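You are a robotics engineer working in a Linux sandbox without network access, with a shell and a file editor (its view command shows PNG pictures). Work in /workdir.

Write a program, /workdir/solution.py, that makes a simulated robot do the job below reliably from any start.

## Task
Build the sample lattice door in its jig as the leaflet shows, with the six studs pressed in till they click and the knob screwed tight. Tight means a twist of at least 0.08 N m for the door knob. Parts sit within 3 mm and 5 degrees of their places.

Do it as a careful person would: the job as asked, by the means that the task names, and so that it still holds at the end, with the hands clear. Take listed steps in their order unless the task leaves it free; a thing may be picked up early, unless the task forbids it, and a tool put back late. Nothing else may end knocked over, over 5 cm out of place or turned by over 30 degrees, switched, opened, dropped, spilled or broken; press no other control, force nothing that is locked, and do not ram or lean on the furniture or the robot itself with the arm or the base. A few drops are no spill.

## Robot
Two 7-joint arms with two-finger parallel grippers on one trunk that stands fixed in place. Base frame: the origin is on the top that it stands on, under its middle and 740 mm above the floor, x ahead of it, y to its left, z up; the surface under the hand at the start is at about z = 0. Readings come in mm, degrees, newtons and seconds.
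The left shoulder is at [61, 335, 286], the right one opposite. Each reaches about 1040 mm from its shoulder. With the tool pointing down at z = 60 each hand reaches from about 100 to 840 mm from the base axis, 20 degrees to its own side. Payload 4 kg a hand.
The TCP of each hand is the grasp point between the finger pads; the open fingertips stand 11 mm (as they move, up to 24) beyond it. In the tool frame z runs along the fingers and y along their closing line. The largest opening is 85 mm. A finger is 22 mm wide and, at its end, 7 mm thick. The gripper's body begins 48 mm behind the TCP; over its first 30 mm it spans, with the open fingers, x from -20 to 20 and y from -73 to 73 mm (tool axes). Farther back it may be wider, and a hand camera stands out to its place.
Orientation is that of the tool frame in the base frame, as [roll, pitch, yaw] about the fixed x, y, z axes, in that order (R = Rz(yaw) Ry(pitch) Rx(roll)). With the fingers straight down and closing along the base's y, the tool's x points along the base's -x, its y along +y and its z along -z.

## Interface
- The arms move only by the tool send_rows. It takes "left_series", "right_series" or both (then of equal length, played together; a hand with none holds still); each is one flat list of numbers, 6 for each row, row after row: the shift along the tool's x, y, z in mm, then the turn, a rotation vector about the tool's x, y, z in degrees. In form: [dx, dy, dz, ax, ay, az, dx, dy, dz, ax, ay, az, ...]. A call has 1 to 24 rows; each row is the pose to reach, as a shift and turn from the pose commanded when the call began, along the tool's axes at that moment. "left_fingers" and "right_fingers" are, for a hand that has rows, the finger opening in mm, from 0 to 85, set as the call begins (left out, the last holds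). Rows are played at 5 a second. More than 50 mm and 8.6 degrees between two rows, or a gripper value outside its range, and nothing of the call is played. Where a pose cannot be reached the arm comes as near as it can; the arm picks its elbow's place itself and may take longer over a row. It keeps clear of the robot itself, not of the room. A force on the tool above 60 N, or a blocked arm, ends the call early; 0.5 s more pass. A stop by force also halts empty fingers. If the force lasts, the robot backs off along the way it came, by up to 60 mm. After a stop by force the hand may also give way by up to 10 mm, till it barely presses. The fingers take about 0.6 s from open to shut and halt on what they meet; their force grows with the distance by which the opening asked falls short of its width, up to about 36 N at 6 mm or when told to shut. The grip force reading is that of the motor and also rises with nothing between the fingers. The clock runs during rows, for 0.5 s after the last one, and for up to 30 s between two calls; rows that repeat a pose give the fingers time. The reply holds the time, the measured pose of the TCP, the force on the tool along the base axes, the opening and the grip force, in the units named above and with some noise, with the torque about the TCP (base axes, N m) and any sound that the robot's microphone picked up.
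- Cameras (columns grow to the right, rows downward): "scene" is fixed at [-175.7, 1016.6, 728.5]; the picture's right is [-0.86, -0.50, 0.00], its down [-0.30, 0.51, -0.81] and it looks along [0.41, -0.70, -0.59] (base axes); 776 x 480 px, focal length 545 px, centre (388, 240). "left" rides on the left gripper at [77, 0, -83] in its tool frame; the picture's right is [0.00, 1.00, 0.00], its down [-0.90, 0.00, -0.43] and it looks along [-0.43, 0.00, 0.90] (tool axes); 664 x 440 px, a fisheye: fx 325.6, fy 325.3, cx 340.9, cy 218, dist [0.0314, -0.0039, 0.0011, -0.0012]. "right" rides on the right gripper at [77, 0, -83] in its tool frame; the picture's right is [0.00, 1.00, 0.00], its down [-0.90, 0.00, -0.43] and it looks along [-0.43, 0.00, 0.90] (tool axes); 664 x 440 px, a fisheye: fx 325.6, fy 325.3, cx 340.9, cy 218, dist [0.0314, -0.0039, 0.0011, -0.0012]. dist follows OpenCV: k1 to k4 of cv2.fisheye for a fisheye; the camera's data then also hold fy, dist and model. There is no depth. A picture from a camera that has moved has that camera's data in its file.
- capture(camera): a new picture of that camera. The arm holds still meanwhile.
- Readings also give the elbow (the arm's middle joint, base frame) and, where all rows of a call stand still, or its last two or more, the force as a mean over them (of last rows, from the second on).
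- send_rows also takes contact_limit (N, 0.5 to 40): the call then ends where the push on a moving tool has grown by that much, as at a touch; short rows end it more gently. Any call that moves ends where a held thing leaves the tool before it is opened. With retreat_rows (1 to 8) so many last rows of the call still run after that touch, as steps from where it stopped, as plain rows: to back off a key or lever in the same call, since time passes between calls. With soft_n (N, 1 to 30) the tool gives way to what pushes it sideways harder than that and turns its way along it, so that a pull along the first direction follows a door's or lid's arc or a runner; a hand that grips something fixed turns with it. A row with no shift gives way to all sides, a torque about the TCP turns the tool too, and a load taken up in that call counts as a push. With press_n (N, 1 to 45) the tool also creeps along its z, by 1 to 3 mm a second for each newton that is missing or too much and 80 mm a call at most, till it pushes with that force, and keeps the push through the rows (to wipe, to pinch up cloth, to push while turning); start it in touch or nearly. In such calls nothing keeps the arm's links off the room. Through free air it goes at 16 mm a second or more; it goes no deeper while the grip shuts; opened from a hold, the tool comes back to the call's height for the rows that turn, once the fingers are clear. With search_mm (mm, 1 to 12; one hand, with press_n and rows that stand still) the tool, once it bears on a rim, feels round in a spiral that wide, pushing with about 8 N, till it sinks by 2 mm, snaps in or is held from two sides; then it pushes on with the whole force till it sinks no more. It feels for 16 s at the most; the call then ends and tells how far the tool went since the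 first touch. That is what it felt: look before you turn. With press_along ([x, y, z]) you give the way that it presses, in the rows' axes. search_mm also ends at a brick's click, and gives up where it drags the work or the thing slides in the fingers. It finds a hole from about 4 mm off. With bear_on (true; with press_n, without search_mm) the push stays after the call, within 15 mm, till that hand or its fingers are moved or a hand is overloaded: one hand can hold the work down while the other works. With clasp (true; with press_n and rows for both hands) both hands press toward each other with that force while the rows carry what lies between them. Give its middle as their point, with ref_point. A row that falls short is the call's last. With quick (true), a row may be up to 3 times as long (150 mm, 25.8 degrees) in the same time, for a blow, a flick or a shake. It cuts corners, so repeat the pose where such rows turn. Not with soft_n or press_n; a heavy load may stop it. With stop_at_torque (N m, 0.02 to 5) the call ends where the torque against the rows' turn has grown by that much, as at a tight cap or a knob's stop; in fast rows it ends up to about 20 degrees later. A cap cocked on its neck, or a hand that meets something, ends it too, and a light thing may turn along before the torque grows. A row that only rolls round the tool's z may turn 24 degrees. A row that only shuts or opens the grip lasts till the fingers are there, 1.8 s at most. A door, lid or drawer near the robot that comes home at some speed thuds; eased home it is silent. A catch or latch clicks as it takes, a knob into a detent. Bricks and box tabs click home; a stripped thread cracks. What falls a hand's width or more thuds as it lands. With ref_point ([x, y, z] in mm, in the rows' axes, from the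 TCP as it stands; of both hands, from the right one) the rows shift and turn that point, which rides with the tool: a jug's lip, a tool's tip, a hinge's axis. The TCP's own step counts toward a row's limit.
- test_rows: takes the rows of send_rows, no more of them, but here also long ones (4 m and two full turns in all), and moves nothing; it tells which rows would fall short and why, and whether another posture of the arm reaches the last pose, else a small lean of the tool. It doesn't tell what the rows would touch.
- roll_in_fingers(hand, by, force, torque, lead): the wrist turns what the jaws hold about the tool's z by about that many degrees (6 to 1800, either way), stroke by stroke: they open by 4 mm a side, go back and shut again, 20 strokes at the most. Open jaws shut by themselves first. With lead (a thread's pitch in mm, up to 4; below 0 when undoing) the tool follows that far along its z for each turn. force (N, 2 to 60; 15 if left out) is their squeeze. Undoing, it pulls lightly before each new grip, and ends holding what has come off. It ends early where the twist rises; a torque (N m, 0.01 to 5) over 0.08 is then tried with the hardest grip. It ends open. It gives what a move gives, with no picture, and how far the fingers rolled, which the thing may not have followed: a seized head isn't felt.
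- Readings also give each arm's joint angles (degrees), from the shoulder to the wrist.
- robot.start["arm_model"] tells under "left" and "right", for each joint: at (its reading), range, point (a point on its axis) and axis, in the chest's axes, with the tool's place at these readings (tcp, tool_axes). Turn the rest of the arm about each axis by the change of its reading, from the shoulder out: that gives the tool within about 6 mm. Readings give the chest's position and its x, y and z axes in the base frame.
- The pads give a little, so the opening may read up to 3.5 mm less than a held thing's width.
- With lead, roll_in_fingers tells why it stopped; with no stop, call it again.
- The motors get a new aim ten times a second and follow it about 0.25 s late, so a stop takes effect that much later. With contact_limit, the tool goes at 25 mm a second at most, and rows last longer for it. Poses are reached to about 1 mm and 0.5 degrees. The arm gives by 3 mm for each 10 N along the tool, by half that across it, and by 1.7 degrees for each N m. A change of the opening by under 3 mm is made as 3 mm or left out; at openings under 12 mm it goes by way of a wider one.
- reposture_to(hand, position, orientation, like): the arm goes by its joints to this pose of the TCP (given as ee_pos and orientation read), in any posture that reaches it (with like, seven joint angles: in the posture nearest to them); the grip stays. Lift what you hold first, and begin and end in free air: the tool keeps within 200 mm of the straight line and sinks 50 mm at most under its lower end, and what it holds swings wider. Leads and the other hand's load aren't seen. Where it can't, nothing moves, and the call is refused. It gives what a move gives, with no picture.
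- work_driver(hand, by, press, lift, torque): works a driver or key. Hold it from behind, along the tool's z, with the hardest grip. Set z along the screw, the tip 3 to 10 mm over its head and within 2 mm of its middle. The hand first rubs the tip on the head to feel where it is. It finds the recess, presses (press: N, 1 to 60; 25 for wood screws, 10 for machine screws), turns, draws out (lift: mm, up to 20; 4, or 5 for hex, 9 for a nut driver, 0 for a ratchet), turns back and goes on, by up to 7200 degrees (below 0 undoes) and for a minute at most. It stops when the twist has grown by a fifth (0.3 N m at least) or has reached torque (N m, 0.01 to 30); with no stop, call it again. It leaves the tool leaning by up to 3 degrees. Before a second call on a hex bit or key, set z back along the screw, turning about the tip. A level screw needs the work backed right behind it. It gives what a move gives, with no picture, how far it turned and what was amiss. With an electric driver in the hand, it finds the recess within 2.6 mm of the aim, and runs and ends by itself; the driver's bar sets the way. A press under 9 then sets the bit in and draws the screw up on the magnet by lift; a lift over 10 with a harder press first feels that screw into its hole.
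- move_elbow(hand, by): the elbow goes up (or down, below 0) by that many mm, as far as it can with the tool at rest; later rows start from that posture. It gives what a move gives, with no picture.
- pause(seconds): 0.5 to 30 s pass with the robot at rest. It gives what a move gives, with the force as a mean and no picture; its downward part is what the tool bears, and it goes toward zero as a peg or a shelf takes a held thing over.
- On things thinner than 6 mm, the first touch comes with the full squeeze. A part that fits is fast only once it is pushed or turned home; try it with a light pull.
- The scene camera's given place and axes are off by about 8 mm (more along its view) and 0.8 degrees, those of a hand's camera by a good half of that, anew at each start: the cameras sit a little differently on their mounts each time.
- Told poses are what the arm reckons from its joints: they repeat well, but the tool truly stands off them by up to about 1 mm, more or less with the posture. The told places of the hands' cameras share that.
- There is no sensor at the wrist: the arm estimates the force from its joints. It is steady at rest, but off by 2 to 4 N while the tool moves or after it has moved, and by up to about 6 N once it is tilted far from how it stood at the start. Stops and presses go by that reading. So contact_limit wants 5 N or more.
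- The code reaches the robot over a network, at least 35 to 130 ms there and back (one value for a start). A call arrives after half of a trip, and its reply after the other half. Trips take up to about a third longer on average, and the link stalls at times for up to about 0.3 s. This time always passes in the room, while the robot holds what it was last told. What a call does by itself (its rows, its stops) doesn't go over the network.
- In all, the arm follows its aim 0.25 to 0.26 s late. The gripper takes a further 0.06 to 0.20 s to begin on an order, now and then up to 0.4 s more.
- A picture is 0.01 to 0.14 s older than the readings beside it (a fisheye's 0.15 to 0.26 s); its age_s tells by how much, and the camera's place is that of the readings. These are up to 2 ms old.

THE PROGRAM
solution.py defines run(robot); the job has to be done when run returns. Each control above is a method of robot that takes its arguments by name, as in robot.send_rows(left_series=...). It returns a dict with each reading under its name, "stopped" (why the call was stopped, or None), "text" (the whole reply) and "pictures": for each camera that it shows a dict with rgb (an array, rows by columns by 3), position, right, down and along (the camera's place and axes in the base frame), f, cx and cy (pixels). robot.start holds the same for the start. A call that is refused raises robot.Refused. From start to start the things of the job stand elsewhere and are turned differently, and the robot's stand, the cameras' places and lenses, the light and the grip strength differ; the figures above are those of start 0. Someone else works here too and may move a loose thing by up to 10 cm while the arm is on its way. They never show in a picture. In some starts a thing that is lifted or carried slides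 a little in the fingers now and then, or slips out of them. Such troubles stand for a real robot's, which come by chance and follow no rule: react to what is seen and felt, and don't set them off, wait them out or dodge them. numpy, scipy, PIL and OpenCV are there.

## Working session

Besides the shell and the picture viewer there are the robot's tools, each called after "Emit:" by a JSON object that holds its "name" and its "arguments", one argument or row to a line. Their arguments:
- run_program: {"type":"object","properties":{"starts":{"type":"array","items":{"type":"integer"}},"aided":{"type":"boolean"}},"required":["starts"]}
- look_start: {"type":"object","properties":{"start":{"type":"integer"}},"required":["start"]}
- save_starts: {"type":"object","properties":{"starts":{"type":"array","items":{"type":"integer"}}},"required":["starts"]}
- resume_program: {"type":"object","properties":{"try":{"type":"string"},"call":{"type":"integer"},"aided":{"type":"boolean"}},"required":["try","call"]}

Start 0 reads:
clock: 0.0
left_ee_pos: [428.6, 499.0, 342.9]
left_orientation: [179.9, 0.0, 180.0]
left_force: [0.0, 0.0, 0.0]
left_moment: [0.0, 0.0, 0.0]
left_grip_width: 85.3
left_grasp_force: 0.0
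left_joint angles: [10.5, 15.3, 47.2, 86.2, -11.2, 83.3, -143.0]
left_elbow: [174.9, 316.0, 690.2]
right_ee_pos: [376.0, 14.7, 304.9]
right_orientation: [179.9, 0.0, 180.0]
right_force: [0.0, 0.0, 0.0]
right_moment: [0.0, 0.0, 0.0]
right_grip_width: 85.3
right_grasp_force: 0.1
right_joint angles: [46.4, 22.2, -1.4, 79.0, 0.5, 78.7, 132.2]
right_elbow: [174.2, -218.0, 675.1]
chest position: [-0.0, -0.1, 285.9]
chest axes: [[1.0, 0.0, 0.0], [0.0, 1.0, 0.0], [0.0, 0.0, 1.0]]
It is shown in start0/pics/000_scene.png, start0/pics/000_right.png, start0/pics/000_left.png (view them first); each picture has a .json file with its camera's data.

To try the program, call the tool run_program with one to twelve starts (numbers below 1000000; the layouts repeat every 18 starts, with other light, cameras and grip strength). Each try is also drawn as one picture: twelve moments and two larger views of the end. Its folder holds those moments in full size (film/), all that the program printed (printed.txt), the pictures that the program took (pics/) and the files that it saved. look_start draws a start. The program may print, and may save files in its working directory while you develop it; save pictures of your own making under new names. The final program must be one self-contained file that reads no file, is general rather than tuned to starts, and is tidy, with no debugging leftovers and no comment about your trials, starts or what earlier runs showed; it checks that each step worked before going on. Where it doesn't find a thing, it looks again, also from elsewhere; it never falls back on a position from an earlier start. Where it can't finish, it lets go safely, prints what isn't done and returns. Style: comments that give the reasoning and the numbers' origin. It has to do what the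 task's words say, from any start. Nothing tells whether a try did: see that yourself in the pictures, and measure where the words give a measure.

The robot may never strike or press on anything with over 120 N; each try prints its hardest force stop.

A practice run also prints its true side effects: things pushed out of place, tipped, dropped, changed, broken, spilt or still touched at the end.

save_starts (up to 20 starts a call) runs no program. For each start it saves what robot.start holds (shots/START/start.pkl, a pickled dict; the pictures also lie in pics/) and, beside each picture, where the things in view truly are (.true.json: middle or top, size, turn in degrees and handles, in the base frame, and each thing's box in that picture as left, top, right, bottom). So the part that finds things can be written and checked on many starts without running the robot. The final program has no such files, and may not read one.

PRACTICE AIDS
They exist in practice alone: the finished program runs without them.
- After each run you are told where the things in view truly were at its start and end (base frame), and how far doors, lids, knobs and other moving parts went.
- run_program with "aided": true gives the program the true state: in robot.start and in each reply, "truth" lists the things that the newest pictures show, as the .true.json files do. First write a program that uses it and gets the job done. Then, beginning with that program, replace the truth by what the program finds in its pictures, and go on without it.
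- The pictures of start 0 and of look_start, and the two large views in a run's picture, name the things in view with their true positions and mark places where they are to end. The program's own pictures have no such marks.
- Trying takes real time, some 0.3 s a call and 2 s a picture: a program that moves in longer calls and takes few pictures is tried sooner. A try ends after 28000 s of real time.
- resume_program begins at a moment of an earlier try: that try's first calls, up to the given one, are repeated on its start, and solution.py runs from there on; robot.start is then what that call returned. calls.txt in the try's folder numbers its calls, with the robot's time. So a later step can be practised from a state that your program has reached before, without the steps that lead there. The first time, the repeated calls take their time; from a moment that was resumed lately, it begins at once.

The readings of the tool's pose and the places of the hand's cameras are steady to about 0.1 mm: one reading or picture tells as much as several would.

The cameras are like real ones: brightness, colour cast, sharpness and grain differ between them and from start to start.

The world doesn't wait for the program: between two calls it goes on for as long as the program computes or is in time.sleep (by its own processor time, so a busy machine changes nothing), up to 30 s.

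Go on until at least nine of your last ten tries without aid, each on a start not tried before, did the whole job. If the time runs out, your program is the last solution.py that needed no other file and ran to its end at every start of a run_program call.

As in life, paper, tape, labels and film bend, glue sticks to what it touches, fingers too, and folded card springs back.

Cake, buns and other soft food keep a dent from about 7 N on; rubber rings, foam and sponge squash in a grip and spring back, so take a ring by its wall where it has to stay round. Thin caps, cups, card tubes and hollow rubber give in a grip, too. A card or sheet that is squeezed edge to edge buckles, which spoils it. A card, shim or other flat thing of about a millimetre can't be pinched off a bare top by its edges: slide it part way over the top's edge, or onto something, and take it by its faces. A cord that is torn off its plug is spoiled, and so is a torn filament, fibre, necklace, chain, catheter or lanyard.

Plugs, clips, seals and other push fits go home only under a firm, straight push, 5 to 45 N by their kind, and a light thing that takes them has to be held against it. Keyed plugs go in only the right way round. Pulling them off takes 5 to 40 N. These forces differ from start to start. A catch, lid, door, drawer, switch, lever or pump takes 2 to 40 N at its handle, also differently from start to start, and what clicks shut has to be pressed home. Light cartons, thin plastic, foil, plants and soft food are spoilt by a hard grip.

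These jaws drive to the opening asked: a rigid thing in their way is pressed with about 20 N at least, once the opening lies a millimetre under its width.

```bash
cd /workdir; ls -laR . | head -50; for f in start0/pics/*.json; do echo $f; cat $f; echo; done; nproc; free -g; python3 -c "import cv2, numpy, scipy; print(cv2.__version__, numpy.__version__, scipy.__version__)"
```

```text
.:
total 16
drwxr-xr-x  4 agent agent 4096 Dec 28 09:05 .
drwxr-xr-x 22 root  root  4096 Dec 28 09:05 ..
drwxr-xr-x  2 agent agent 4096 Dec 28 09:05 pics
drwxr-xr-x  3 agent agent 4096 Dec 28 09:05 start0

./pics:
total 8
drwxr-xr-x 2 agent agent 4096 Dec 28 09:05 .
drwxr-xr-x 4 agent agent 4096 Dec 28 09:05 ..

./start0:
total 12
drwxr-xr-x 3 agent agent 4096 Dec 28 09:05 .
drwxr-xr-x 4 agent agent 4096 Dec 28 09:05 ..
drwxr-xr-x 2 agent agent 4096 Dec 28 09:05 pics

./start0/pics:
total 1312
drwxr-xr-x 2 agent agent   4096 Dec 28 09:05 .
drwxr-xr-x 3 agent agent   4096 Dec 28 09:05 ..
-rw-r--r-- 1 agent agent    268 Jan  1  1970 000_left.json
-rw-r--r-- 1 agent agent 408078 Jan  1  1970 000_left.png
-rw-r--r-- 1 agent agent    266 Jan  1  1970 000_right.json
-rw-r--r-- 1 agent agent 373340 Jan  1  1970 000_right.png
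-rw-r--r-- 1 agent agent    197 Jan  1  1970 000_scene.json
-rw-r--r-- 1 agent agent 532599 Jan  1  1970 000_scene.png
start0/pics/000_left.json
{"position": [351.2, 499.4, 426.5], "right": [0.0008, 1.0, 0.0015], "down": [0.9022, -0.0014, 0.4315], "along": [0.4315, 0.001, -0.9022], "f": 325.6, "cx": 340.9, "cy": 218.0, "fy": 325.3, "dist": [0.0314, -0.0039, 0.0011, -0.0012], "model": "fisheye", "age_s": 0.216}
start0/pics/000_right.json
{"position": [299.2, 15.9, 388.7], "right": [0.0006, 1.0, 0.0013], "down": [0.9019, -0.0011, 0.432], "along": [0.432, 0.0009, -0.9019], "f": 325.6, "cx": 340.9, "cy": 218.0, "fy": 325.3, "dist": [0.0314, -0.0039, 0.0011, -0.0012], "model": "fisheye", "age_s": 0.242}
start0/pics/000_scene.json
{"position": [-175.7, 1016.6, 728.5], "right": [-0.8637, -0.504, 0.0], "down": [-0.2989, 0.5123, -0.8051], "along": [0.4057, -0.6954, -0.5932], "f": 545.4, "cx": 388.0, "cy": 240.0, "age_s": 0.085}
2
               total        used        free      shared  buff/cache   available
Mem:               3           0           3           0           0           3
Swap:              0           0           0
4.12.0 2.3.5 1.16.1
```

View /workdir/start0/pics/000_scene.png

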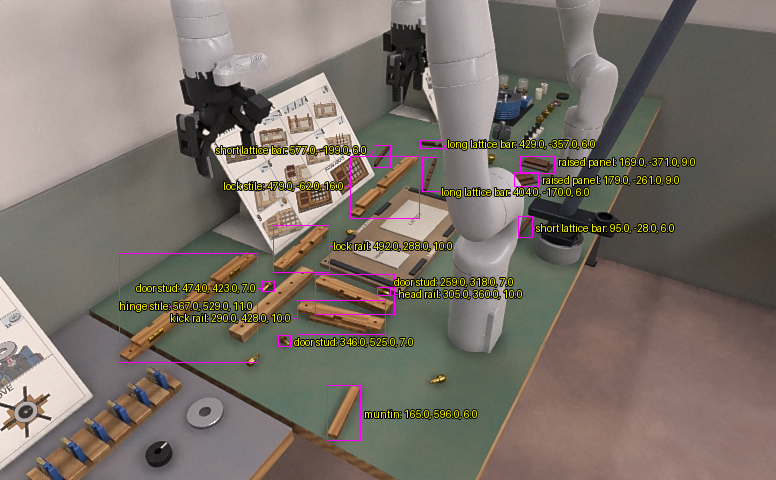

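View /workdir/start0/pics/000_right.png

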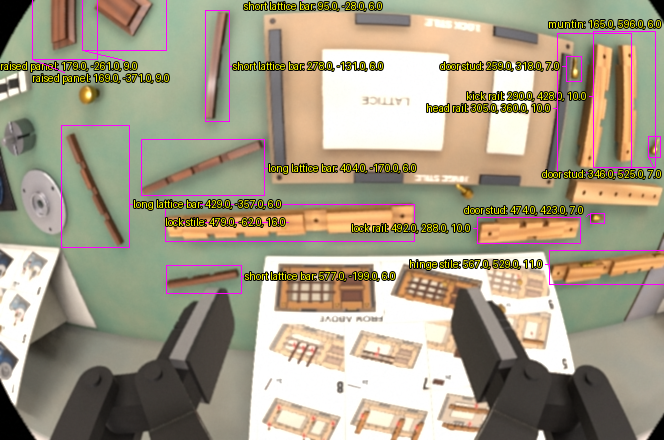

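View /workdir/start0/pics/000_left.png

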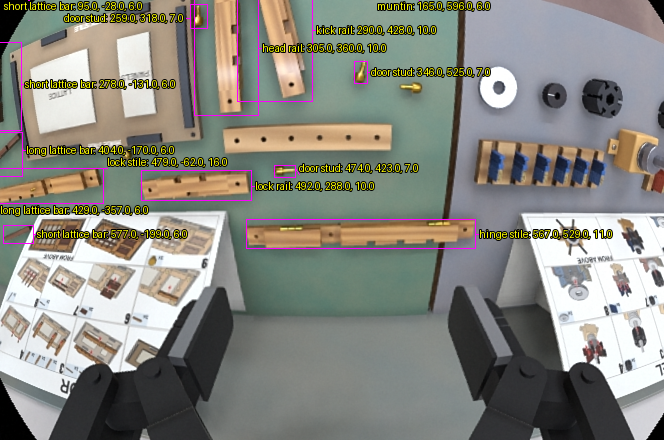

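Emit:
{"name": "save_starts", "arguments": {
  "starts": [0,1,2,3,4,5,6,7,8,9,10,11,12,13,14,15,16,17]
}}

```text
shots/0: start.pkl, pics/000_scene.true.json, pics/000_right.true.json, pics/000_left.true.json
shots/1: start.pkl, pics/000_scene.true.json, pics/000_right.true.json, pics/000_left.true.json
shots/2: start.pkl, pics/000_scene.true.json, pics/000_right.true.json, pics/000_left.true.json
shots/3: start.pkl, pics/000_scene.true.json, pics/000_right.true.json, pics/000_left.true.json
shots/4: start.pkl, pics/000_scene.true.json, pics/000_right.true.json, pics/000_left.true.json
shots/5: start.pkl, pics/000_scene.true.json, pics/000_right.true.json, pics/000_left.true.json
shots/6: start.pkl, pics/000_scene.true.json, pics/000_right.true.json, pics/000_left.true.json
shots/7: start.pkl, pics/000_scene.true.json, pics/000_right.true.json, pics/000_left.true.json
shots/8: start.pkl, pics/000_scene.true.json, pics/000_right.true.json, pics/000_left.true.json
shots/9: start.pkl, pics/000_scene.true.json, pics/000_right.true.json, pics/000_left.true.json
shots/10: start.pkl, pics/000_scene.true.json, pics/000_right.true.json, pics/000_left.true.json
shots/11: start.pkl, pics/000_scene.true.json, pics/000_right.true.json, pics/000_left.true.json
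shots/12: start.pkl, pics/000_scene.true.json, pics/000_right.true.json, pics/000_left.true.json
shots/13: start.pkl, pics/000_scene.true.json, pics/000_right.true.json, pics/000_left.true.json
shots/14: start.pkl, pics/000_scene.true.json, pics/000_right.true.json, pics/000_left.true.json
shots/15: start.pkl, pics/000_scene.true.json, pics/000_right.true.json, pics/000_left.true.json
shots/16: start.pkl, pics/000_scene.true.json, pics/000_right.true.json, pics/000_left.true.json
shots/17: start.pkl, pics/000_scene.true.json, pics/000_right.true.json, pics/000_left.true.json
```

```bash
cd /workdir; ls -R shots/0; for f in shots/0/pics/*.true.json; do echo $f; cat $f; echo; done; python3 -c "
import pickle
d=pickle.load(open('shots/0/start.pkl','rb'))
for k,v in d.items():
    if k=='pictures':
        for c,p in v.items(): print(c,{a:(b if a!='rgb' else b.shape) for a,b in p.items()})
    else: print(k,v)
"
```

```text
shots/0:
pics
start.pkl

shots/0/pics:
000_left.json
000_left.png
000_left.true.json
000_right.json
000_right.png
000_right.true.json
000_scene.json
000_scene.png
000_scene.true.json
shots/0/pics/000_left.true.json
{"time_s": 0.0, "things": [{"name": "hinge stile", "centre": [567.0, 529.0, 11.0], "size": [340.0, 32.0, 22.0], "yaw": 92.0, "tilt": 0, "foot_top_z": [0.0, 22.0], "box": [246, 219, 475, 248]}, {"name": "lock stile", "centre": [479.0, -62.0, 16.0], "size": [340.0, 28.0, 31.0], "yaw": -87.0, "tilt": 0, "foot_top_z": [0.0, 31.0], "box": [-7, 168, 103, 203]}, {"name": "kick rail", "centre": [290.0, 428.0, 10.0], "size": [33.0, 170.0, 20.0], "yaw": 102.0, "tilt": 0, "foot_top_z": [0.0, 20.0], "box": [237, -40, 312, 101]}, {"name": "lock rail", "centre": [492.0, 288.0, 10.0], "size": [33.0, 170.0, 20.0], "yaw": -178.0, "tilt": 0, "foot_top_z": [0.0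, 20.0], "box": [141, 170, 251, 200]}, {"name": "head rail", "centre": [305.0, 360.0, 10.0], "size": [28.0, 170.0, 20.0], "yaw": -90.0, "tilt": 0, "foot_top_z": [0.0, 20.0], "box": [194, -24, 258, 115]}, {"name": "muntin", "centre": [165.0, 596.0, 6.0], "size": [96.0, 16.0, 12.0], "yaw": 102.0, "tilt": 0, "foot_top_z": [0.0, 12.0], "box": [377, -79, 461, -42]}, {"name": "raised panel", "centre": [179.0, -261.0, 9.0], "size": [82.0, 48.0, 17.0], "yaw": 50.0, "tilt": 0, "foot_top_z": [0.0, 17.0]}, {"name": "long lattice bar", "centre": [404.0, -170.0, 6.0], "size": [186.0, 10.0, 12.0], "yaw": 108.0, "tilt": 0, "foot_top_z": [0.0, 12.0], "box": [-18, 132, 22, 176]}, {"name": "raised panel", "centre": [169.0, -371.0, 9.0], "size": [82.0, 48.0, 17.0], "yaw": 179.0, "tilt": 0, "foot_top_z": [0.0, 17.0]}, {"name": "long lattice bar", "centre": [429.0, -357.0, 6.0], "size": [186.0, 10.0, 12.0], "yaw": -164.0, "tilt": 0, "foot_top_z": [0.0, 12.0], "box": [-41, 150, -12, 212]}, {"name": "short lattice bar", "centre": [278.0, -131.0, 6.0], "size": [10.0, 127.0, 12.0], "yaw": 79.0, "tilt": 0, "foot_top_z": [0.0, 12.0], "box": [-21, 42, 21, 130]}, {"name": "short lattice bar", "centre": [577.0, -199.0, 6.0], "size": [10.0, 127.0, 12.0], "yaw": 13.0, "tilt": 0, "foot_top_z": [0.0, 12.0], "box": [3, 225, 33, 243]}, {"name": "short lattice bar", "centre": [95.0, -28.0, 6.0], "size": [10.0, 127.0, 12.0], "yaw": 178.0, "tilt": 0, "foot_top_z": [0.0, 12.0], "box": [4, -45, 55, -7]}, {"name": "door stud", "centre": [346.0, 525.0, 7.0], "size": [14.0, 14.0, 28.0], "yaw": 164.0, "tilt": 90, "foot_top_z": [0.0, 14.0], "box": [354, 61, 367, 83]}, {"name": "door stud", "centre": [259.0, 318.0, 7.0], "size": [14.0, 14.0, 28.0], "yaw": 88.0, "tilt": 90, "foot_top_z": [-1.0, 15.0], "box": [190, 4,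 207, 28]}, {"name": "door stud", "centre": [474.0, 423.0, 7.0], "size": [14.0, 14.0, 28.0], "yaw": 90.0, "tilt": 90, "foot_top_z": [0.0, 14.0], "box": [274, 165, 295, 177]}]}
shots/0/pics/000_right.true.json
{"time_s": 0.0, "things": [{"name": "hinge stile", "centre": [567.0, 529.0, 11.0], "size": [340.0, 32.0, 22.0], "yaw": 92.0, "tilt": 0, "foot_top_z": [0.0, 22.0], "box": [549, 250, 671, 284]}, {"name": "lock stile", "centre": [479.0, -62.0, 16.0], "size": [340.0, 28.0, 31.0], "yaw": -87.0, "tilt": 0, "foot_top_z": [0.0, 31.0], "box": [165, 204, 414, 241]}, {"name": "kick rail", "centre": [290.0, 428.0, 10.0], "size": [33.0, 170.0, 20.0], "yaw": 102.0, "tilt": 0, "foot_top_z": [0.0, 20.0], "box": [593, 31, 655, 167]}, {"name": "lock rail", "centre": [492.0, 288.0, 10.0], "size": [33.0, 170.0, 20.0], "yaw": -178.0, "tilt": 0, "foot_top_z": [0.0, 20.0], "box": [477, 217, 580, 243]}, {"name": "head rail", "centre": [305.0, 360.0, 10.0], "size": [28.0, 170.0, 20.0], "yaw": -90.0, "tilt": 0, "foot_top_z": [0.0, 20.0], "box": [557, 33, 631, 172]}, {"name": "muntin", "centre": [165.0, 596.0, 6.0], "size": [96.0, 16.0, 12.0], "yaw": 102.0, "tilt": 0, "foot_top_z": [0.0, 12.0], "box": [667, 29, 703, 67]}, {"name": "raised panel", "centre": [179.0, -261.0, 9.0], "size": [82.0, 48.0, 17.0], "yaw": 50.0, "tilt": 0, "foot_top_z": [0.0, 17.0], "box": [82, -40, 166, 50]}, {"name": "long lattice bar", "centre": [404.0, -170.0, 6.0], "size": [186.0, 10.0, 12.0], "yaw": 108.0, "tilt": 0, "foot_top_z": [0.0, 12.0], "box": [141, 139, 264, 195]}, {"name": "raised panel", "centre": [169.0, -371.0, 9.0], "size": [82.0, 48.0, 17.0], "yaw": 179.0, "tilt": 0, "foot_top_z": [0.0, 17.0], "box": [32, -23, 97, 59]}, {"name": "long lattice bar", "centre": [429.0, -357.0, 6.0], "size": [186.0, 10.0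, 12.0], "yaw": -164.0, "tilt": 0, "foot_top_z": [0.0, 12.0], "box": [61, 125, 129, 247]}, {"name": "short lattice bar", "centre": [278.0, -131.0, 6.0], "size": [10.0, 127.0, 12.0], "yaw": 79.0, "tilt": 0, "foot_top_z": [0.0, 12.0], "box": [205, 10, 229, 121]}, {"name": "short lattice bar", "centre": [577.0, -199.0, 6.0], "size": [10.0, 127.0, 12.0], "yaw": 13.0, "tilt": 0, "foot_top_z": [0.0, 12.0], "box": [166, 265, 241, 293]}, {"name": "short lattice bar", "centre": [95.0, -28.0, 6.0], "size": [10.0, 127.0, 12.0], "yaw": 178.0, "tilt": 0, "foot_top_z": [0.0, 12.0], "box": [244, -97, 361, -77]}, {"name": "door stud", "centre": [346.0, 525.0, 7.0], "size": [14.0, 14.0, 28.0], "yaw": 164.0, "tilt": 90, "foot_top_z": [0.0, 14.0], "box": [648, 136, 660, 157]}, {"name": "door stud", "centre": [259.0, 318.0, 7.0], "size": [14.0, 14.0, 28.0], "yaw": 88.0, "tilt": 90, "foot_top_z": [-1.0, 15.0], "box": [566, 56, 581, 81]}, {"name": "door stud", "centre": [474.0, 423.0, 7.0], "size": [14.0, 14.0, 28.0], "yaw": 90.0, "tilt": 90, "foot_top_z": [0.0, 14.0], "box": [590, 213, 604, 223]}]}
shots/0/pics/000_scene.true.json
{"time_s": 0.0, "things": [{"name": "hinge stile", "centre": [567.0, 529.0, 11.0], "size": [340.0, 32.0, 22.0], "yaw": 92.0, "tilt": 0, "foot_top_z": [0.0, 22.0], "box": [119, 253, 257, 362]}, {"name": "lock stile", "centre": [479.0, -62.0, 16.0], "size": [340.0, 28.0, 31.0], "yaw": -87.0, "tilt": 0, "foot_top_z": [0.0, 31.0], "box": [350, 156, 419, 218]}, {"name": "kick rail", "centre": [290.0, 428.0, 10.0], "size": [33.0, 170.0, 20.0], "yaw": 102.0, "tilt": 0, "foot_top_z": [0.0, 20.0], "box": [297, 300, 385, 334]}, {"name": "lock rail", "centre": [492.0, 288.0, 10.0], "size": [33.0, 170.0, 20.0], "yaw": -178.0, "tilt": 0, "foot_top_z": [0.0, 20.0], "box": [273,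 225, 329, 272]}, {"name": "head rail", "centre": [305.0, 360.0, 10.0], "size": [28.0, 170.0, 20.0], "yaw": -90.0, "tilt": 0, "foot_top_z": [0.0, 20.0], "box": [315, 274, 394, 314]}, {"name": "muntin", "centre": [165.0, 596.0, 6.0], "size": [96.0, 16.0, 12.0], "yaw": 102.0, "tilt": 0, "foot_top_z": [0.0, 12.0], "box": [327, 385, 360, 440]}, {"name": "raised panel", "centre": [179.0, -261.0, 9.0], "size": [82.0, 48.0, 17.0], "yaw": 50.0, "tilt": 0, "foot_top_z": [0.0, 17.0], "box": [514, 172, 538, 186]}, {"name": "long lattice bar", "centre": [404.0, -170.0, 6.0], "size": [186.0, 10.0, 12.0], "yaw": 108.0, "tilt": 0, "foot_top_z": [0.0, 12.0], "box": [422, 157, 437, 191]}, {"name": "raised panel", "centre": [169.0, -371.0, 9.0], "size": [82.0, 48.0, 17.0], "yaw": 179.0, "tilt": 0, "foot_top_z": [0.0, 17.0], "box": [520, 156, 554, 173]}, {"name": "long lattice bar", "centre": [429.0, -357.0, 6.0], "size": [186.0, 10.0, 12.0], "yaw": -164.0, "tilt": 0, "foot_top_z": [0.0, 12.0], "box": [420, 140, 443, 148]}, {"name": "short lattice bar", "centre": [278.0, -131.0, 6.0], "size": [10.0, 127.0, 12.0], "yaw": 79.0, "tilt": 0, "foot_top_z": [0.0, 12.0]}, {"name": "short lattice bar", "centre": [577.0, -199.0, 6.0], "size": [10.0, 127.0, 12.0], "yaw": 13.0, "tilt": 0, "foot_top_z": [0.0, 12.0], "box": [373, 145, 390, 167]}, {"name": "short lattice bar", "centre": [95.0, -28.0, 6.0], "size": [10.0, 127.0, 12.0], "yaw": 178.0, "tilt": 0, "foot_top_z": [0.0, 12.0], "box": [518, 216, 532, 237]}, {"name": "door stud", "centre": [346.0, 525.0, 7.0], "size": [14.0, 14.0, 28.0], "yaw": 164.0, "tilt": 90, "foot_top_z": [0.0, 14.0], "box": [278, 335, 290, 346]}, {"name": "door stud", "centre": [259.0, 318.0, 7.0], "size": [14.0, 14.0, 28.0], "yaw": 88.0, "tilt": 90, "foot_top_z": [-1.0, 15.0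], "box": [377, 287, 390, 295]}, {"name": "door stud", "centre": [474.0, 423.0, 7.0], "size": [14.0, 14.0, 28.0], "yaw": 90.0, "tilt": 90, "foot_top_z": [0.0, 14.0], "box": [262, 281, 274, 291]}]}
stopped None
text clock: 0.0
left_ee_pos: [428.6, 499.0, 342.9]
left_orientation: [179.9, 0.0, 180.0]
left_force: [0.0, 0.0, 0.0]
left_moment: [0.0, 0.0, 0.0]
left_grip_width: 85.3
left_grasp_force: 0.0
left_joint angles: [10.5, 15.3, 47.2, 86.2, -11.2, 83.3, -143.0]
left_elbow: [174.9, 316.0, 690.2]
right_ee_pos: [376.0, 14.7, 304.9]
right_orientation: [179.9, 0.0, 180.0]
right_force: [0.0, 0.0, 0.0]
right_moment: [0.0, 0.0, 0.0]
right_grip_width: 85.3
right_grasp_force: 0.1
right_joint angles: [46.4, 22.2, -1.4, 79.0, 0.5, 78.7, 132.2]
right_elbow: [174.2, -218.0, 675.1]
chest position: [-0.0, -0.1, 285.9]
chest axes: [[1.0, 0.0, 0.0], [0.0, 1.0, 0.0], [0.0, 0.0, 1.0]]
clock 0.0
left_ee_pos [428.6, 499.0, 342.9]
left_orientation [179.9, 0.0, 180.0]
left_force [0.0, 0.0, 0.0]
left_moment [0.0, 0.0, 0.0]
left_grip_width 85.3
left_grasp_force 0.0
left_joint angles [10.5, 15.3, 47.2, 86.2, -11.2, 83.3, -143.0]
left_elbow [174.9, 316.0, 690.2]
right_ee_pos [376.0, 14.7, 304.9]
right_orientation [179.9, 0.0, 180.0]
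right_force [0.0, 0.0, 0.0]
right_moment [0.0, 0.0, 0.0]
right_grip_width 85.3
right_grasp_force 0.1
right_joint angles [46.4, 22.2, -1.4, 79.0, 0.5, 78.7, 132.2]
right_elbow [174.2, -218.0, 675.1]
chest position [-0.0, -0.1, 285.9]
chest axes [[1.0, 0.0, 0.0], [0.0, 1.0, 0.0], [0.0, 0.0, 1.0]]
scene {'position': array([-175.7, 1016.6,  728.5]), 'right': array([-0.8637, -0.504 ,  0.    ]), 'down': array([-0.2989,  0.5123, -0.8051]), 'along': array([ 0.4057, -0.6954, -0.5932]), 'f': 545.4, 'cx': 388.0, 'cy': 240.0, 'age_s': 0.085, 'rgb': (480, 776, 3)}
right {'position': array([299.2,  15.9, 388.7]), 'right': array([6.0e-04, 1.0e+00, 1.3e-03]), 'down': array([ 0.9019, -0.0011,  0.432 ]), 'along': array([ 4.320e-01,  9.000e-04, -9.019e-01]), 'f': 325.6, 'cx': 340.9, 'cy': 218.0, 'fy': 325.3, 'dist': array([ 0.0314, -0.0039,  0.0011, -0.0012]), 'model': 'fisheye', 'age_s': 0.242, 'rgb': (440, 664, 3)}
left {'position': array([351.2, 499.4, 426.5]), 'right': array([8.0e-04, 1.0e+00, 1.5e-03]), 'down': array([ 0.9022, -0.0014,  0.4315]), 'along': array([ 0.4315,  0.001 , -0.9022]), 'f': 325.6, 'cx': 340.9, 'cy': 218.0, 'fy': 325.3, 'dist': array([ 0.0314, -0.0039,  0.0011, -0.0012]), 'model': 'fisheye', 'age_s': 0.216, 'rgb': (440, 664, 3)}
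arm_model {'left': {'at': [10.5, 15.33, 47.19, 86.23, -11.21, 83.31, -143.02], 'range': [[-175.0, 175.0], [-126.0, 126.0], [-175.0, 175.0], [2.0, 145.0], [-175.0, 175.0], [-117.0, 117.0], [-175.0, 175.0]], 'point': [[60.0, 330.0, -128.3], [61.0, 335.3, 0.0], [116.8, 331.4, 202.9], [175.1, 316.2, 404.6], [344.2, 435.6, 379.2], [428.3, 498.8, 366.9], [428.5, 498.8, 199.5]], 'axis': [[0.0, 0.0, -1.0], [0.1823, 0.9833, 0.0], [0.2599, -0.0482, 0.9644], [-0.5718, 0.7972, 0.1939], [0.7935, 0.5974, -0.1159], [-0.6014, 0.799, 0.0007], [0.0001, 0.001, -1.0]], 'slides': [False, False, False, False, False, False, False], 'tcp': [428.5, 498.9, 57.4], 'tool_axes': [[-1.0, 0.0002, -0.0001], [0.0002, 1.0, 0.001], [0.0001, 0.001, -1.0]]}, 'right': {'at': [46.42, 22.25, -1.37, 78.96, 0.52, 78.74, 132.2], 'range': [[-175.0, 175.0], [-126.0, 126.0], [-175.0, 175.0], [2.0, 145.0], [-175.0, 175.0], [-117.0, 117.0], [-175.0, 175.0]], 'point': [[60.0, -330.0, -128.3], [63.9, -333.7, 0.0], [123.4, -280.4, 194.8], [173.6, -218.4, 389.5], [306.3, -62.7, 349.1], [375.9, 14.4, 328.5], [375.9, 14.7, 161.1]], 'axis': [[0.0, 0.0, 1.0], [-0.7244, 0.6894, 0.0], [-0.261, -0.2743, -0.9256], [-0.7395, 0.6731, 0.0091], [-0.659, -0.7266, 0.1942], [-0.7407, 0.6718, 0.0001], [-0.0007, -0.0009, 1.0]], 'slides': [False, False, False, False, False, False, False], 'tcp': [376.0, 14.8, 19.0], 'tool_axes': [[-1.0, 0.0002, -0.0007], [0.0001, 1.0, 0.0009], [0.0007, 0.0009, -1.0]]}}
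```

```bash
cd /workdir; cat > lay.py <<'E'
import json,pickle,glob,numpy as np
for s in range(18):
    d=pickle.load(open(f'shots/{s}/start.pkl','rb'))
    print('== start',s,d['left_ee_pos'],d['left_orientation'],d['right_ee_pos'],d['right_orientation'],d['chest position'], d['pictures']['scene']['position'],d['pictures']['scene']['along'])
    seen={}
    for f in glob.glob(f'shots/{s}/pics/*.true.json'):
        for t in json.load(open(f))['things']:
            seen[(t['name'],tuple(t['centre']))]=t
    for k,t in sorted(seen.items()):
        print('   ',t['name'],t['centre'],t['size'],t['yaw'],t['tilt'],t['foot_top_z'],{a:b for a,b in t.items() if a not in('name','centre','size','yaw','tilt','foot_top_z','box')} or '')
E
python3 lay.py | head -150
python3 -c "
import cv2,numpy as np
for k in range(3):
    ims=[cv2.imread(f'shots/{s}/pics/000_scene.png') for s in range(6*k,6*k+6)]
    cv2.imwrite(f'pics/m{k}.png',np.vstack([np.hstack(ims[i:i+2]) for i in (0,2,4)]))
"
```

```text
== start 0 [428.6, 499.0, 342.9] [179.9, 0.0, 180.0] [376.0, 14.7, 304.9] [179.9, 0.0, 180.0] [-0.0, -0.1, 285.9] [-175.7 1016.6  728.5] [ 0.4057 -0.6954 -0.5932]
    door stud [259.0, 318.0, 7.0] [14.0, 14.0, 28.0] 88.0 90 [-1.0, 15.0] 
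    door stud [346.0, 525.0, 7.0] [14.0, 14.0, 28.0] 164.0 90 [0.0, 14.0] 
    door stud [474.0, 423.0, 7.0] [14.0, 14.0, 28.0] 90.0 90 [0.0, 14.0] 
    head rail [305.0, 360.0, 10.0] [28.0, 170.0, 20.0] -90.0 0 [0.0, 20.0] 
    hinge stile [567.0, 529.0, 11.0] [340.0, 32.0, 22.0] 92.0 0 [0.0, 22.0] 
    kick rail [290.0, 428.0, 10.0] [33.0, 170.0, 20.0] 102.0 0 [0.0, 20.0] 
    lock rail [492.0, 288.0, 10.0] [33.0, 170.0, 20.0] -178.0 0 [0.0, 20.0] 
    lock stile [479.0, -62.0, 16.0] [340.0, 28.0, 31.0] -87.0 0 [0.0, 31.0] 
    long lattice bar [404.0, -170.0, 6.0] [186.0, 10.0, 12.0] 108.0 0 [0.0, 12.0] 
    long lattice bar [429.0, -357.0, 6.0] [186.0, 10.0, 12.0] -164.0 0 [0.0, 12.0] 
    muntin [165.0, 596.0, 6.0] [96.0, 16.0, 12.0] 102.0 0 [0.0, 12.0] 
    raised panel [169.0, -371.0, 9.0] [82.0, 48.0, 17.0] 179.0 0 [0.0, 17.0] 
    raised panel [179.0, -261.0, 9.0] [82.0, 48.0, 17.0] 50.0 0 [0.0, 17.0] 
    short lattice bar [95.0, -28.0, 6.0] [10.0, 127.0, 12.0] 178.0 0 [0.0, 12.0] 
    short lattice bar [278.0, -131.0, 6.0] [10.0, 127.0, 12.0] 79.0 0 [0.0, 12.0] 
    short lattice bar [577.0, -199.0, 6.0] [10.0, 127.0, 12.0] 13.0 0 [0.0, 12.0] 
== start 1 [208.3, 781.8, 291.7] [180.0, 0.0, -180.0] [372.5, 54.2, 336.9] [-180.0, 0.1, 180.0] [0.1, -0.0, 285.9] [  24.3   -8.7 1114.8] [ 0.1731  0.2478 -0.9532]
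    door stud [184.0, 568.0, 7.0] [14.0, 14.0, 28.0] 147.0 90 [0.0, 14.0] 
    door stud [199.0, 751.0, 7.0] [14.0, 14.0, 28.0] -94.0 90 [0.0, 14.0] 
    door stud [541.0, 606.0, 7.0] [14.0, 14.0, 28.0] 36.0 90 [0.0, 14.0] 
    head rail [379.0, 801.0, 10.0] [28.0, 170.0, 20.0] 95.0 0 [0.0, 20.0] 
    hinge stile [481.0, 518.0, 11.0] [340.0, 32.0, 22.0] -91.0 0 [0.0, 22.0] 
    kick rail [272.0, 686.0, 10.0] [33.0, 170.0, 20.0] -80.0 0 [0.0, 20.0] 
    lock rail [305.0, 622.0, 10.0] [33.0, 170.0, 20.0] -90.0 0 [0.0, 20.0] 
    lock stile [488.0, 148.0, 16.0] [340.0, 28.0, 31.0] -90.0 0 [0.0, 31.0] 
    long lattice bar [378.0, -15.0, 6.0] [186.0, 10.0, 12.0] -87.0 0 [0.0, 12.0] 
    long lattice bar [535.0, -113.0, 6.0] [186.0, 10.0, 12.0] 47.0 0 [0.0, 12.0] 
    muntin [280.0, 743.0, 6.0] [96.0, 16.0, 12.0] -4.0 0 [0.0, 12.0] 
    raised panel [147.0, -199.0, 9.0] [82.0, 48.0, 17.0] -154.0 0 [0.0, 17.0] 
    raised panel [307.0, -122.0, 9.0] [82.0, 48.0, 17.0] 118.0 0 [0.0, 17.0] 
    short lattice bar [135.0, 142.0, 6.0] [10.0, 127.0, 12.0] 164.0 0 [0.0, 12.0] 
    short lattice bar [175.0, 310.0, 6.0] [10.0, 127.0, 12.0] 142.0 0 [0.0, 12.0] 
    short lattice bar [265.0, 60.0, 6.0] [10.0, 127.0, 12.0] -123.0 0 [0.0, 12.0] 
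== start 2 [406.2, 477.9, 303.0] [-180.0, 0.1, -179.7] [375.0, 29.9, 258.7] [180.0, 0.0, -179.9] [0.1, -0.1, 285.9] [-285.6 1304.3 1400.4] [ 0.2909 -0.6055 -0.7408]
    door stud [352.0, 649.0, 7.0] [14.0, 14.0, 28.0] -108.0 90 [0.0, 14.0] 
    door stud [442.0, 390.0, 7.0] [14.0, 14.0, 28.0] -173.0 90 [0.0, 14.0] 
    door stud [552.0, 471.0, 7.0] [14.0, 14.0, 28.0] -119.0 90 [0.0, 14.0] 
    head rail [308.0, 452.0, 10.0] [28.0, 170.0, 20.0] -94.0 0 [0.0, 20.0] 
    hinge stile [487.0, 410.0, 11.0] [340.0, 32.0, 22.0] -90.0 0 [0.0, 22.0] 
    kick rail [305.0, 578.0, 10.0] [33.0, 170.0, 20.0] -90.0 0 [0.0, 20.0] 
    lock rail [305.0, 510.0, 10.0] [33.0, 170.0, 20.0] -88.0 0 [0.0, 20.0] 
    lock stile [482.0, -19.0, 16.0] [340.0, 28.0, 31.0] -85.0 0 [0.0, 31.0] 
    long lattice bar [385.0, -88.0, 6.0] [186.0, 10.0, 12.0] -92.0 0 [0.0, 12.0] 
    long lattice bar [427.0, -83.0, 6.0] [186.0, 10.0, 12.0] -90.0 0 [0.0, 12.0] 
    muntin [208.0, 674.0, 6.0] [96.0, 16.0, 12.0] 152.0 0 [0.0, 12.0] 
    raised panel [237.0, -99.0, 9.0] [82.0, 48.0, 17.0] -3.0 0 [0.0, 17.0] 
    raised panel [251.0, -258.0, 9.0] [82.0, 48.0, 17.0] 3.0 0 [0.0, 17.0] 
    short lattice bar [134.0, 4.0, 6.0] [10.0, 127.0, 12.0] 119.0 0 [0.0, 12.0] 
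    short lattice bar [167.0, 134.0, 6.0] [10.0, 127.0, 12.0] -28.0 0 [0.0, 12.0] 
    short lattice bar [330.0, -157.0, 6.0] [10.0, 127.0, 12.0] 1.0 0 [0.0, 12.0] 
== start 3 [452.4, 82.7, 309.3] [-180.0, 0.0, -179.9] [450.6, -304.7, 268.9] [179.9, 0.1, 179.9] [0.1, -0.0, 285.7] [-632.7 1132.3 1174.3] [ 0.471  -0.6555 -0.5904]
    door stud [161.0, 321.0, 7.0] [14.0, 14.0, 28.0] 70.0 90 [0.0, 14.0] 
    door stud [166.0, 103.0, 7.0] [14.0, 14.0, 28.0] -157.0 90 [0.0, 14.0] 
    door stud [547.0, 148.0, 7.0] [14.0, 14.0, 28.0] 21.0 90 [0.0, 14.0] 
    head rail [289.0, 166.0, 10.0] [28.0, 170.0, 20.0] -92.0 0 [0.0, 20.0] 
    hinge stile [484.0, 173.0, 11.0] [340.0, 32.0, 22.0] 89.0 0 [0.0, 22.0] 
    kick rail [305.0, 278.0, 10.0] [33.0, 170.0, 20.0] -90.0 0 [0.0, 20.0] 
    lock rail [303.0, 223.0, 10.0] [33.0, 170.0, 20.0] -87.0 0 [0.0, 20.0] 
    lock stile [485.0, -266.0, 16.0] [340.0, 28.0, 31.0] -89.0 0 [0.0, 31.0] 
    long lattice bar [458.0, -577.0, 6.0] [186.0, 10.0, 12.0] 172.0 0 [0.0, 12.0] 
    long lattice bar [477.0, -470.0, 6.0] [186.0, 10.0, 12.0] -5.0 0 [0.0, 12.0] 
    muntin [424.0, 406.0, 6.0] [96.0, 16.0, 12.0] -166.0 0 [0.0, 12.0] 
    raised panel [191.0, -562.0, 9.0] [82.0, 48.0, 17.0] -166.0 0 [0.0, 17.0] 
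    raised panel [230.0, -450.0, 9.0] [82.0, 48.0, 17.0] -6.0 0 [0.0, 17.0] 
    short lattice bar [228.0, -322.0, 6.0] [10.0, 127.0, 12.0] -111.0 0 [0.0, 12.0] 
    short lattice bar [310.0, -389.0, 6.0] [10.0, 127.0, 12.0] -98.0 0 [0.0, 12.0] 
    short lattice bar [440.0, -368.0, 6.0] [10.0, 127.0, 12.0] 6.0 0 [0.0, 12.0] 
== start 4 [473.5, 268.3, 304.6] [-179.9, -0.1, -179.7] [454.6, -69.2, 273.3] [-180.0, 0.0, -180.0] [0.0, -0.1, 285.8] [-227.9 1346.7 1299.2] [ 0.2613 -0.6946 -0.6703]
    door stud [218.0, 439.0, 7.0] [14.0, 14.0, 28.0] -1.0 90 [0.0, 14.0] 
    door stud [363.0, 367.0, 7.0] [14.0, 14.0, 28.0] 112.0 90 [0.0, 14.0] 
    door stud [444.0, 163.0, 7.0] [14.0, 14.0, 28.0] 127.0 90 [0.0, 14.0] 
    head rail [299.0, 279.0, 10.0] [28.0, 170.0, 20.0] -80.0 0 [0.0, 20.0] 
    hinge stile [487.0, 210.0, 11.0] [340.0, 32.0, 22.0] -90.0 0 [0.0, 22.0] 
    kick rail [238.0, 361.0, 10.0] [33.0, 170.0, 20.0] -104.0 0 [0.0, 20.0] 
    lock rail [290.0, 501.0, 10.0] [33.0, 170.0, 20.0] 99.0 0 [0.0, 20.0] 
    lock stile [465.0, -200.0, 16.0] [340.0, 28.0, 31.0] -88.0 0 [0.0, 31.0] 
    long lattice bar [385.0, -289.0, 6.0] [186.0, 10.0, 12.0] -97.0 0 [0.0, 12.0] 
    long lattice bar [422.0, -305.0, 6.0] [186.0, 10.0, 12.0] -90.0 0 [0.0, 12.0] 
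    muntin [458.0, 519.0, 6.0] [96.0, 16.0, 12.0] 180.0 0 [0.0, 12.0] 
    raised panel [168.0, -347.0, 9.0] [82.0, 48.0, 17.0] 80.0 0 [0.0, 17.0] 
    raised panel [303.0, -348.0, 9.0] [82.0, 48.0, 17.0] 18.0 0 [0.0, 17.0] 
    short lattice bar [141.0, -84.0, 6.0] [10.0, 127.0, 12.0] -56.0 0 [0.0, 12.0] 
    short lattice bar [224.0, -214.0, 6.0] [10.0, 127.0, 12.0] -123.0 0 [0.0, 12.0] 
    short lattice bar [455.0, -493.0, 6.0] [10.0, 127.0, 12.0] 70.0 0 [0.0, 12.0] 
== start 5 [437.9, 457.8, 275.9] [180.0, 0.0, -180.0] [373.9, 42.2, 311.7] [-179.8, 0.0, -179.8] [-0.0, 0.0, 285.8] [-124.6 1346.3  852.4] [ 0.256  -0.6412 -0.7234]
    door stud [8.0, 788.0, 7.0] [14.0, 14.0, 28.0] 102.0 90 [0.0, 14.0] 
    door stud [264.0, 1022.0, 7.0] [14.0, 14.0, 28.0] -161.0 90 [0.0, 14.0] 
    door stud [477.0, 1020.0, 7.0] [14.0, 14.0, 28.0] -137.0 90 [0.0, 14.0] 
    head rail [177.0, 882.0, 10.0] [28.0, 170.0, 20.0] -92.0 0 [0.0, 20.0] 
    hinge stile [385.0, 810.0, 11.0] [340.0, 32.0, 22.0] -91.0 0 [0.0, 22.0] 
    kick rail [131.0, 1002.0, 10.0] [33.0, 170.0, 20.0] -79.0 0 [0.0, 20.0] 
    lock rail [153.0, 932.0, 10.0] [33.0, 170.0, 20.0] -90.0 0 [0.0, 20.0] 
    lock stile [392.0, 439.0, 16.0] [340.0, 28.0, 31.0] 87.0 0 [0.0, 31.0] 
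    long lattice bar [259.0, 299.0, 6.0] [186.0, 10.0, 12.0] -86.0 0 [0.0, 12.0] 
    long lattice bar [308.0, 318.0, 6.0] [186.0, 10.0, 12.0] -94.0 0 [0.0, 12.0] 
    muntin [131.0, 1088.0, 6.0] [96.0, 16.0, 12.0] -138.0 0 [0.0, 12.0] 
    raised panel [175.0, 280.0, 9.0] [82.0, 48.0, 17.0] -13.0 0 [0.0, 17.0] 
    raised panel [223.0, 110.0, 9.0] [82.0, 48.0, 17.0] -16.0 0 [0.0, 17.0] 
    short lattice bar [-35.0, 350.0, 6.0] [10.0, 127.0, 12.0] -159.0 0 [0.0, 12.0] 
    short lattice bar [-10.0, 532.0, 6.0] [10.0, 127.0, 12.0] 158.0 0 [0.0, 12.0] 
    short lattice bar [22.0, 127.0, 6.0] [10.0, 127.0, 12.0] 62.0 0 [0.0, 12.0] 
== start 6 [429.5, 458.3, 346.8] [179.9, 0.1, 180.0] [376.2, 4.1, 249.4] [180.0, 0.0, -180.0] [0.1, 0.1, 285.7] [ -56.3 -363.6  930.7] [ 0.2334  0.5737 -0.7851]
    door stud [249.0, 646.0, 7.0] [14.0, 14.0, 28.0] -65.0 90 [0.0, 14.0] 
    door stud [495.0, 638.0, 7.0] [14.0, 14.0, 28.0] -137.0 90 [0.0, 14.0] 
    door stud [520.0, 515.0, 7.0] [14.0, 14.0, 28.0] 39.0 90 [0.0, 14.0] 
    head rail [261.0, 501.0, 10.0] [28.0, 170.0, 20.0] -91.0 0 [0.0, 20.0] 
    hinge stile [437.0, 460.0, 11.0] [340.0, 32.0, 22.0] -90.0 0 [0.0, 22.0] 
    kick rail [218.0, 749.0, 10.0] [33.0, 170.0, 20.0] -105.0 0 [0.0, 20.0] 
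    lock rail [114.0, 614.0, 10.0] [33.0, 170.0, 20.0] -63.0 0 [0.0, 20.0] 
    lock stile [408.0, 87.0, 16.0] [340.0, 28.0, 31.0] -89.0 0 [0.0, 31.0] 
    long lattice bar [345.0, -49.0, 6.0] [186.0, 10.0, 12.0] -89.0 0 [0.0, 12.0] 
    long lattice bar [372.0, -55.0, 6.0] [186.0, 10.0, 12.0] -90.0 0 [0.0, 12.0] 
    muntin [452.0, 718.0, 6.0] [96.0, 16.0, 12.0] 66.0 0 [0.0, 12.0] 
    raised panel [109.0, -74.0, 9.0] [82.0, 48.0, 17.0] 86.0 0 [0.0, 17.0] 
    raised panel [203.0, -75.0, 9.0] [82.0, 48.0, 17.0] 9.0 0 [0.0, 17.0] 
    short lattice bar [127.0, 166.0, 6.0] [10.0, 127.0, 12.0] -170.0 0 [0.0, 12.0] 
    short lattice bar [232.0, 0.0, 6.0] [10.0, 127.0, 12.0] -90.0 0 [0.0, 12.0] 
    short lattice bar [259.0, 40.0, 6.0] [10.0, 127.0, 12.0] -98.0 0 [0.0, 12.0] 
== start 7 [468.2, 589.8, 271.2] [179.9, 0.1, -180.0] [376.3, -4.6, 273.5] [180.0, 0.0, -180.0] [-0.1, 0.1, 285.7] [   7.5    8.4 1184.7] [ 0.1948  0.0238 -0.9805]
    door stud [144.0, 530.0, 7.0] [14.0, 14.0, 28.0] -64.0 90 [0.0, 14.0] 
    door stud [326.0, 592.0, 7.0] [14.0, 14.0, 28.0] 166.0 90 [0.0, 14.0] 
    door stud [491.0, 579.0, 7.0] [14.0, 14.0, 28.0] -47.0 90 [0.0, 14.0] 
    head rail [278.0, 364.0, 10.0] [28.0, 170.0, 20.0] -92.0 0 [0.0, 20.0] 
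    hinge stile [480.0, 333.0, 11.0] [340.0, 32.0, 22.0] -91.0 0 [0.0, 22.0] 
    kick rail [296.0, 474.0, 10.0] [33.0, 170.0, 20.0] -88.0 0 [0.0, 20.0] 
    lock rail [305.0, 422.0, 10.0] [33.0, 170.0, 20.0] -90.0 0 [0.0, 20.0] 
    lock stile [476.0, -104.0, 16.0] [340.0, 28.0, 31.0] -89.0 0 [0.0, 31.0] 
    long lattice bar [193.0, 100.0, 6.0] [186.0, 10.0, 12.0] 91.0 0 [0.0, 12.0] 
    long lattice bar [418.0, -304.0, 6.0] [186.0, 10.0, 12.0] -86.0 0 [0.0, 12.0] 
    muntin [345.0, 540.0, 6.0] [96.0, 16.0, 12.0] 11.0 0 [0.0, 12.0] 
    raised panel [272.0, -409.0, 9.0] [82.0, 48.0, 17.0] 156.0 0 [0.0, 17.0] 
    raised panel [342.0, -244.0, 9.0] [82.0, 48.0, 17.0] 169.0 0 [0.0, 17.0] 
    short lattice bar [138.0, -102.0, 6.0] [10.0, 127.0, 12.0] -142.0 0 [0.0, 12.0] 
    short lattice bar [178.0, -265.0, 6.0] [10.0, 127.0, 12.0] 77.0 0 [0.0, 12.0] 
    short lattice bar [352.0, -152.0, 6.0] [10.0, 127.0, 12.0] 115.0 0 [0.0, 12.0] 
== start 8 [452.1, 82.8, 258.4] [180.0, 0.0, -180.0] [458.1, -292.9, 295.5] [-179.9, 0.0, 179.9] [-0.0, -0.1, 285.8] [  20.   -74.4 1158.3] [ 0.1011 -0.0453 -0.9938]
    door stud [332.0, 159.0, 7.0] [14.0, 14.0, 28.0] 168.0 90 [0.0, 14.0] 
    door stud [343.0, 414.0, 7.0] [14.0, 14.0, 28.0] -30.0 90 [0.0, 14.0] 
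    door stud [591.0, 281.0, 7.0] [14.0, 14.0, 28.0] 48.0 90 [0.0, 14.0] 
    head rail [90.0, 171.0, 10.0] [28.0, 170.0, 20.0] 168.0 0 [0.0, 20.0] 
    hinge stile [502.0, 100.0, 11.0] [340.0, 32.0, 22.0] -90.0 0 [0.0, 22.0] 
    kick rail [305.0, 278.0, 10.0] [33.0, 170.0, 20.0] -90.0 0 [0.0, 20.0] 
    lock rail [305.0, 223.0, 10.0] [33.0, 170.0, 20.0] -90.0 0 [0.0, 20.0] 
    lock stile [489.0, -323.0, 16.0] [340.0, 28.0, 31.0] 95.0 0 [0.0, 31.0] 
    long lattice bar [210.0, -276.0, 6.0] [186.0, 10.0, 12.0] -179.0 0 [0.0, 12.0] 
    long lattice bar [390.0, -426.0, 6.0] [186.0, 10.0, 12.0] -96.0 0 [0.0, 12.0] 
    muntin [176.0, 369.0, 6.0] [96.0, 16.0, 12.0] 116.0 0 [0.0, 12.0] 
    raised panel [203.0, -445.0, 9.0] [82.0, 48.0, 17.0] 4.0 0 [0.0, 17.0] 
    raised panel [244.0, -570.0, 9.0] [82.0, 48.0, 17.0] -79.0 0 [0.0, 17.0] Traceback (most recent call last):
  File "/workdir/lay.py", line 10, in <module>
    print('   ',t['name'],t['centre'],t['size'],t['yaw'],t['tilt'],t['foot_top_z'],{a:b for a,b in t.items() if a not in('name','centre','size','yaw','tilt','foot_top_z','box')} or '')
    ~~~~~^^^^^^^^^^^^^^^^^^^^^^^^^^^^^^^^^^^^^^^^^^^^^^^^^^^^^^^^^^^^^^^^^^^^^^^^^^^^^^^^^^^^^^^^^^^^^^^^^^^^^^^^^^^^^^^^^^^^^^^^^^^^^^^^^^^^^^^^^^^^^^^^^^^^^^^^^^^^^^^^^^^^^^^^^^^^^^^
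BrokenPipeError: [Errno 32] Broken pipe
```

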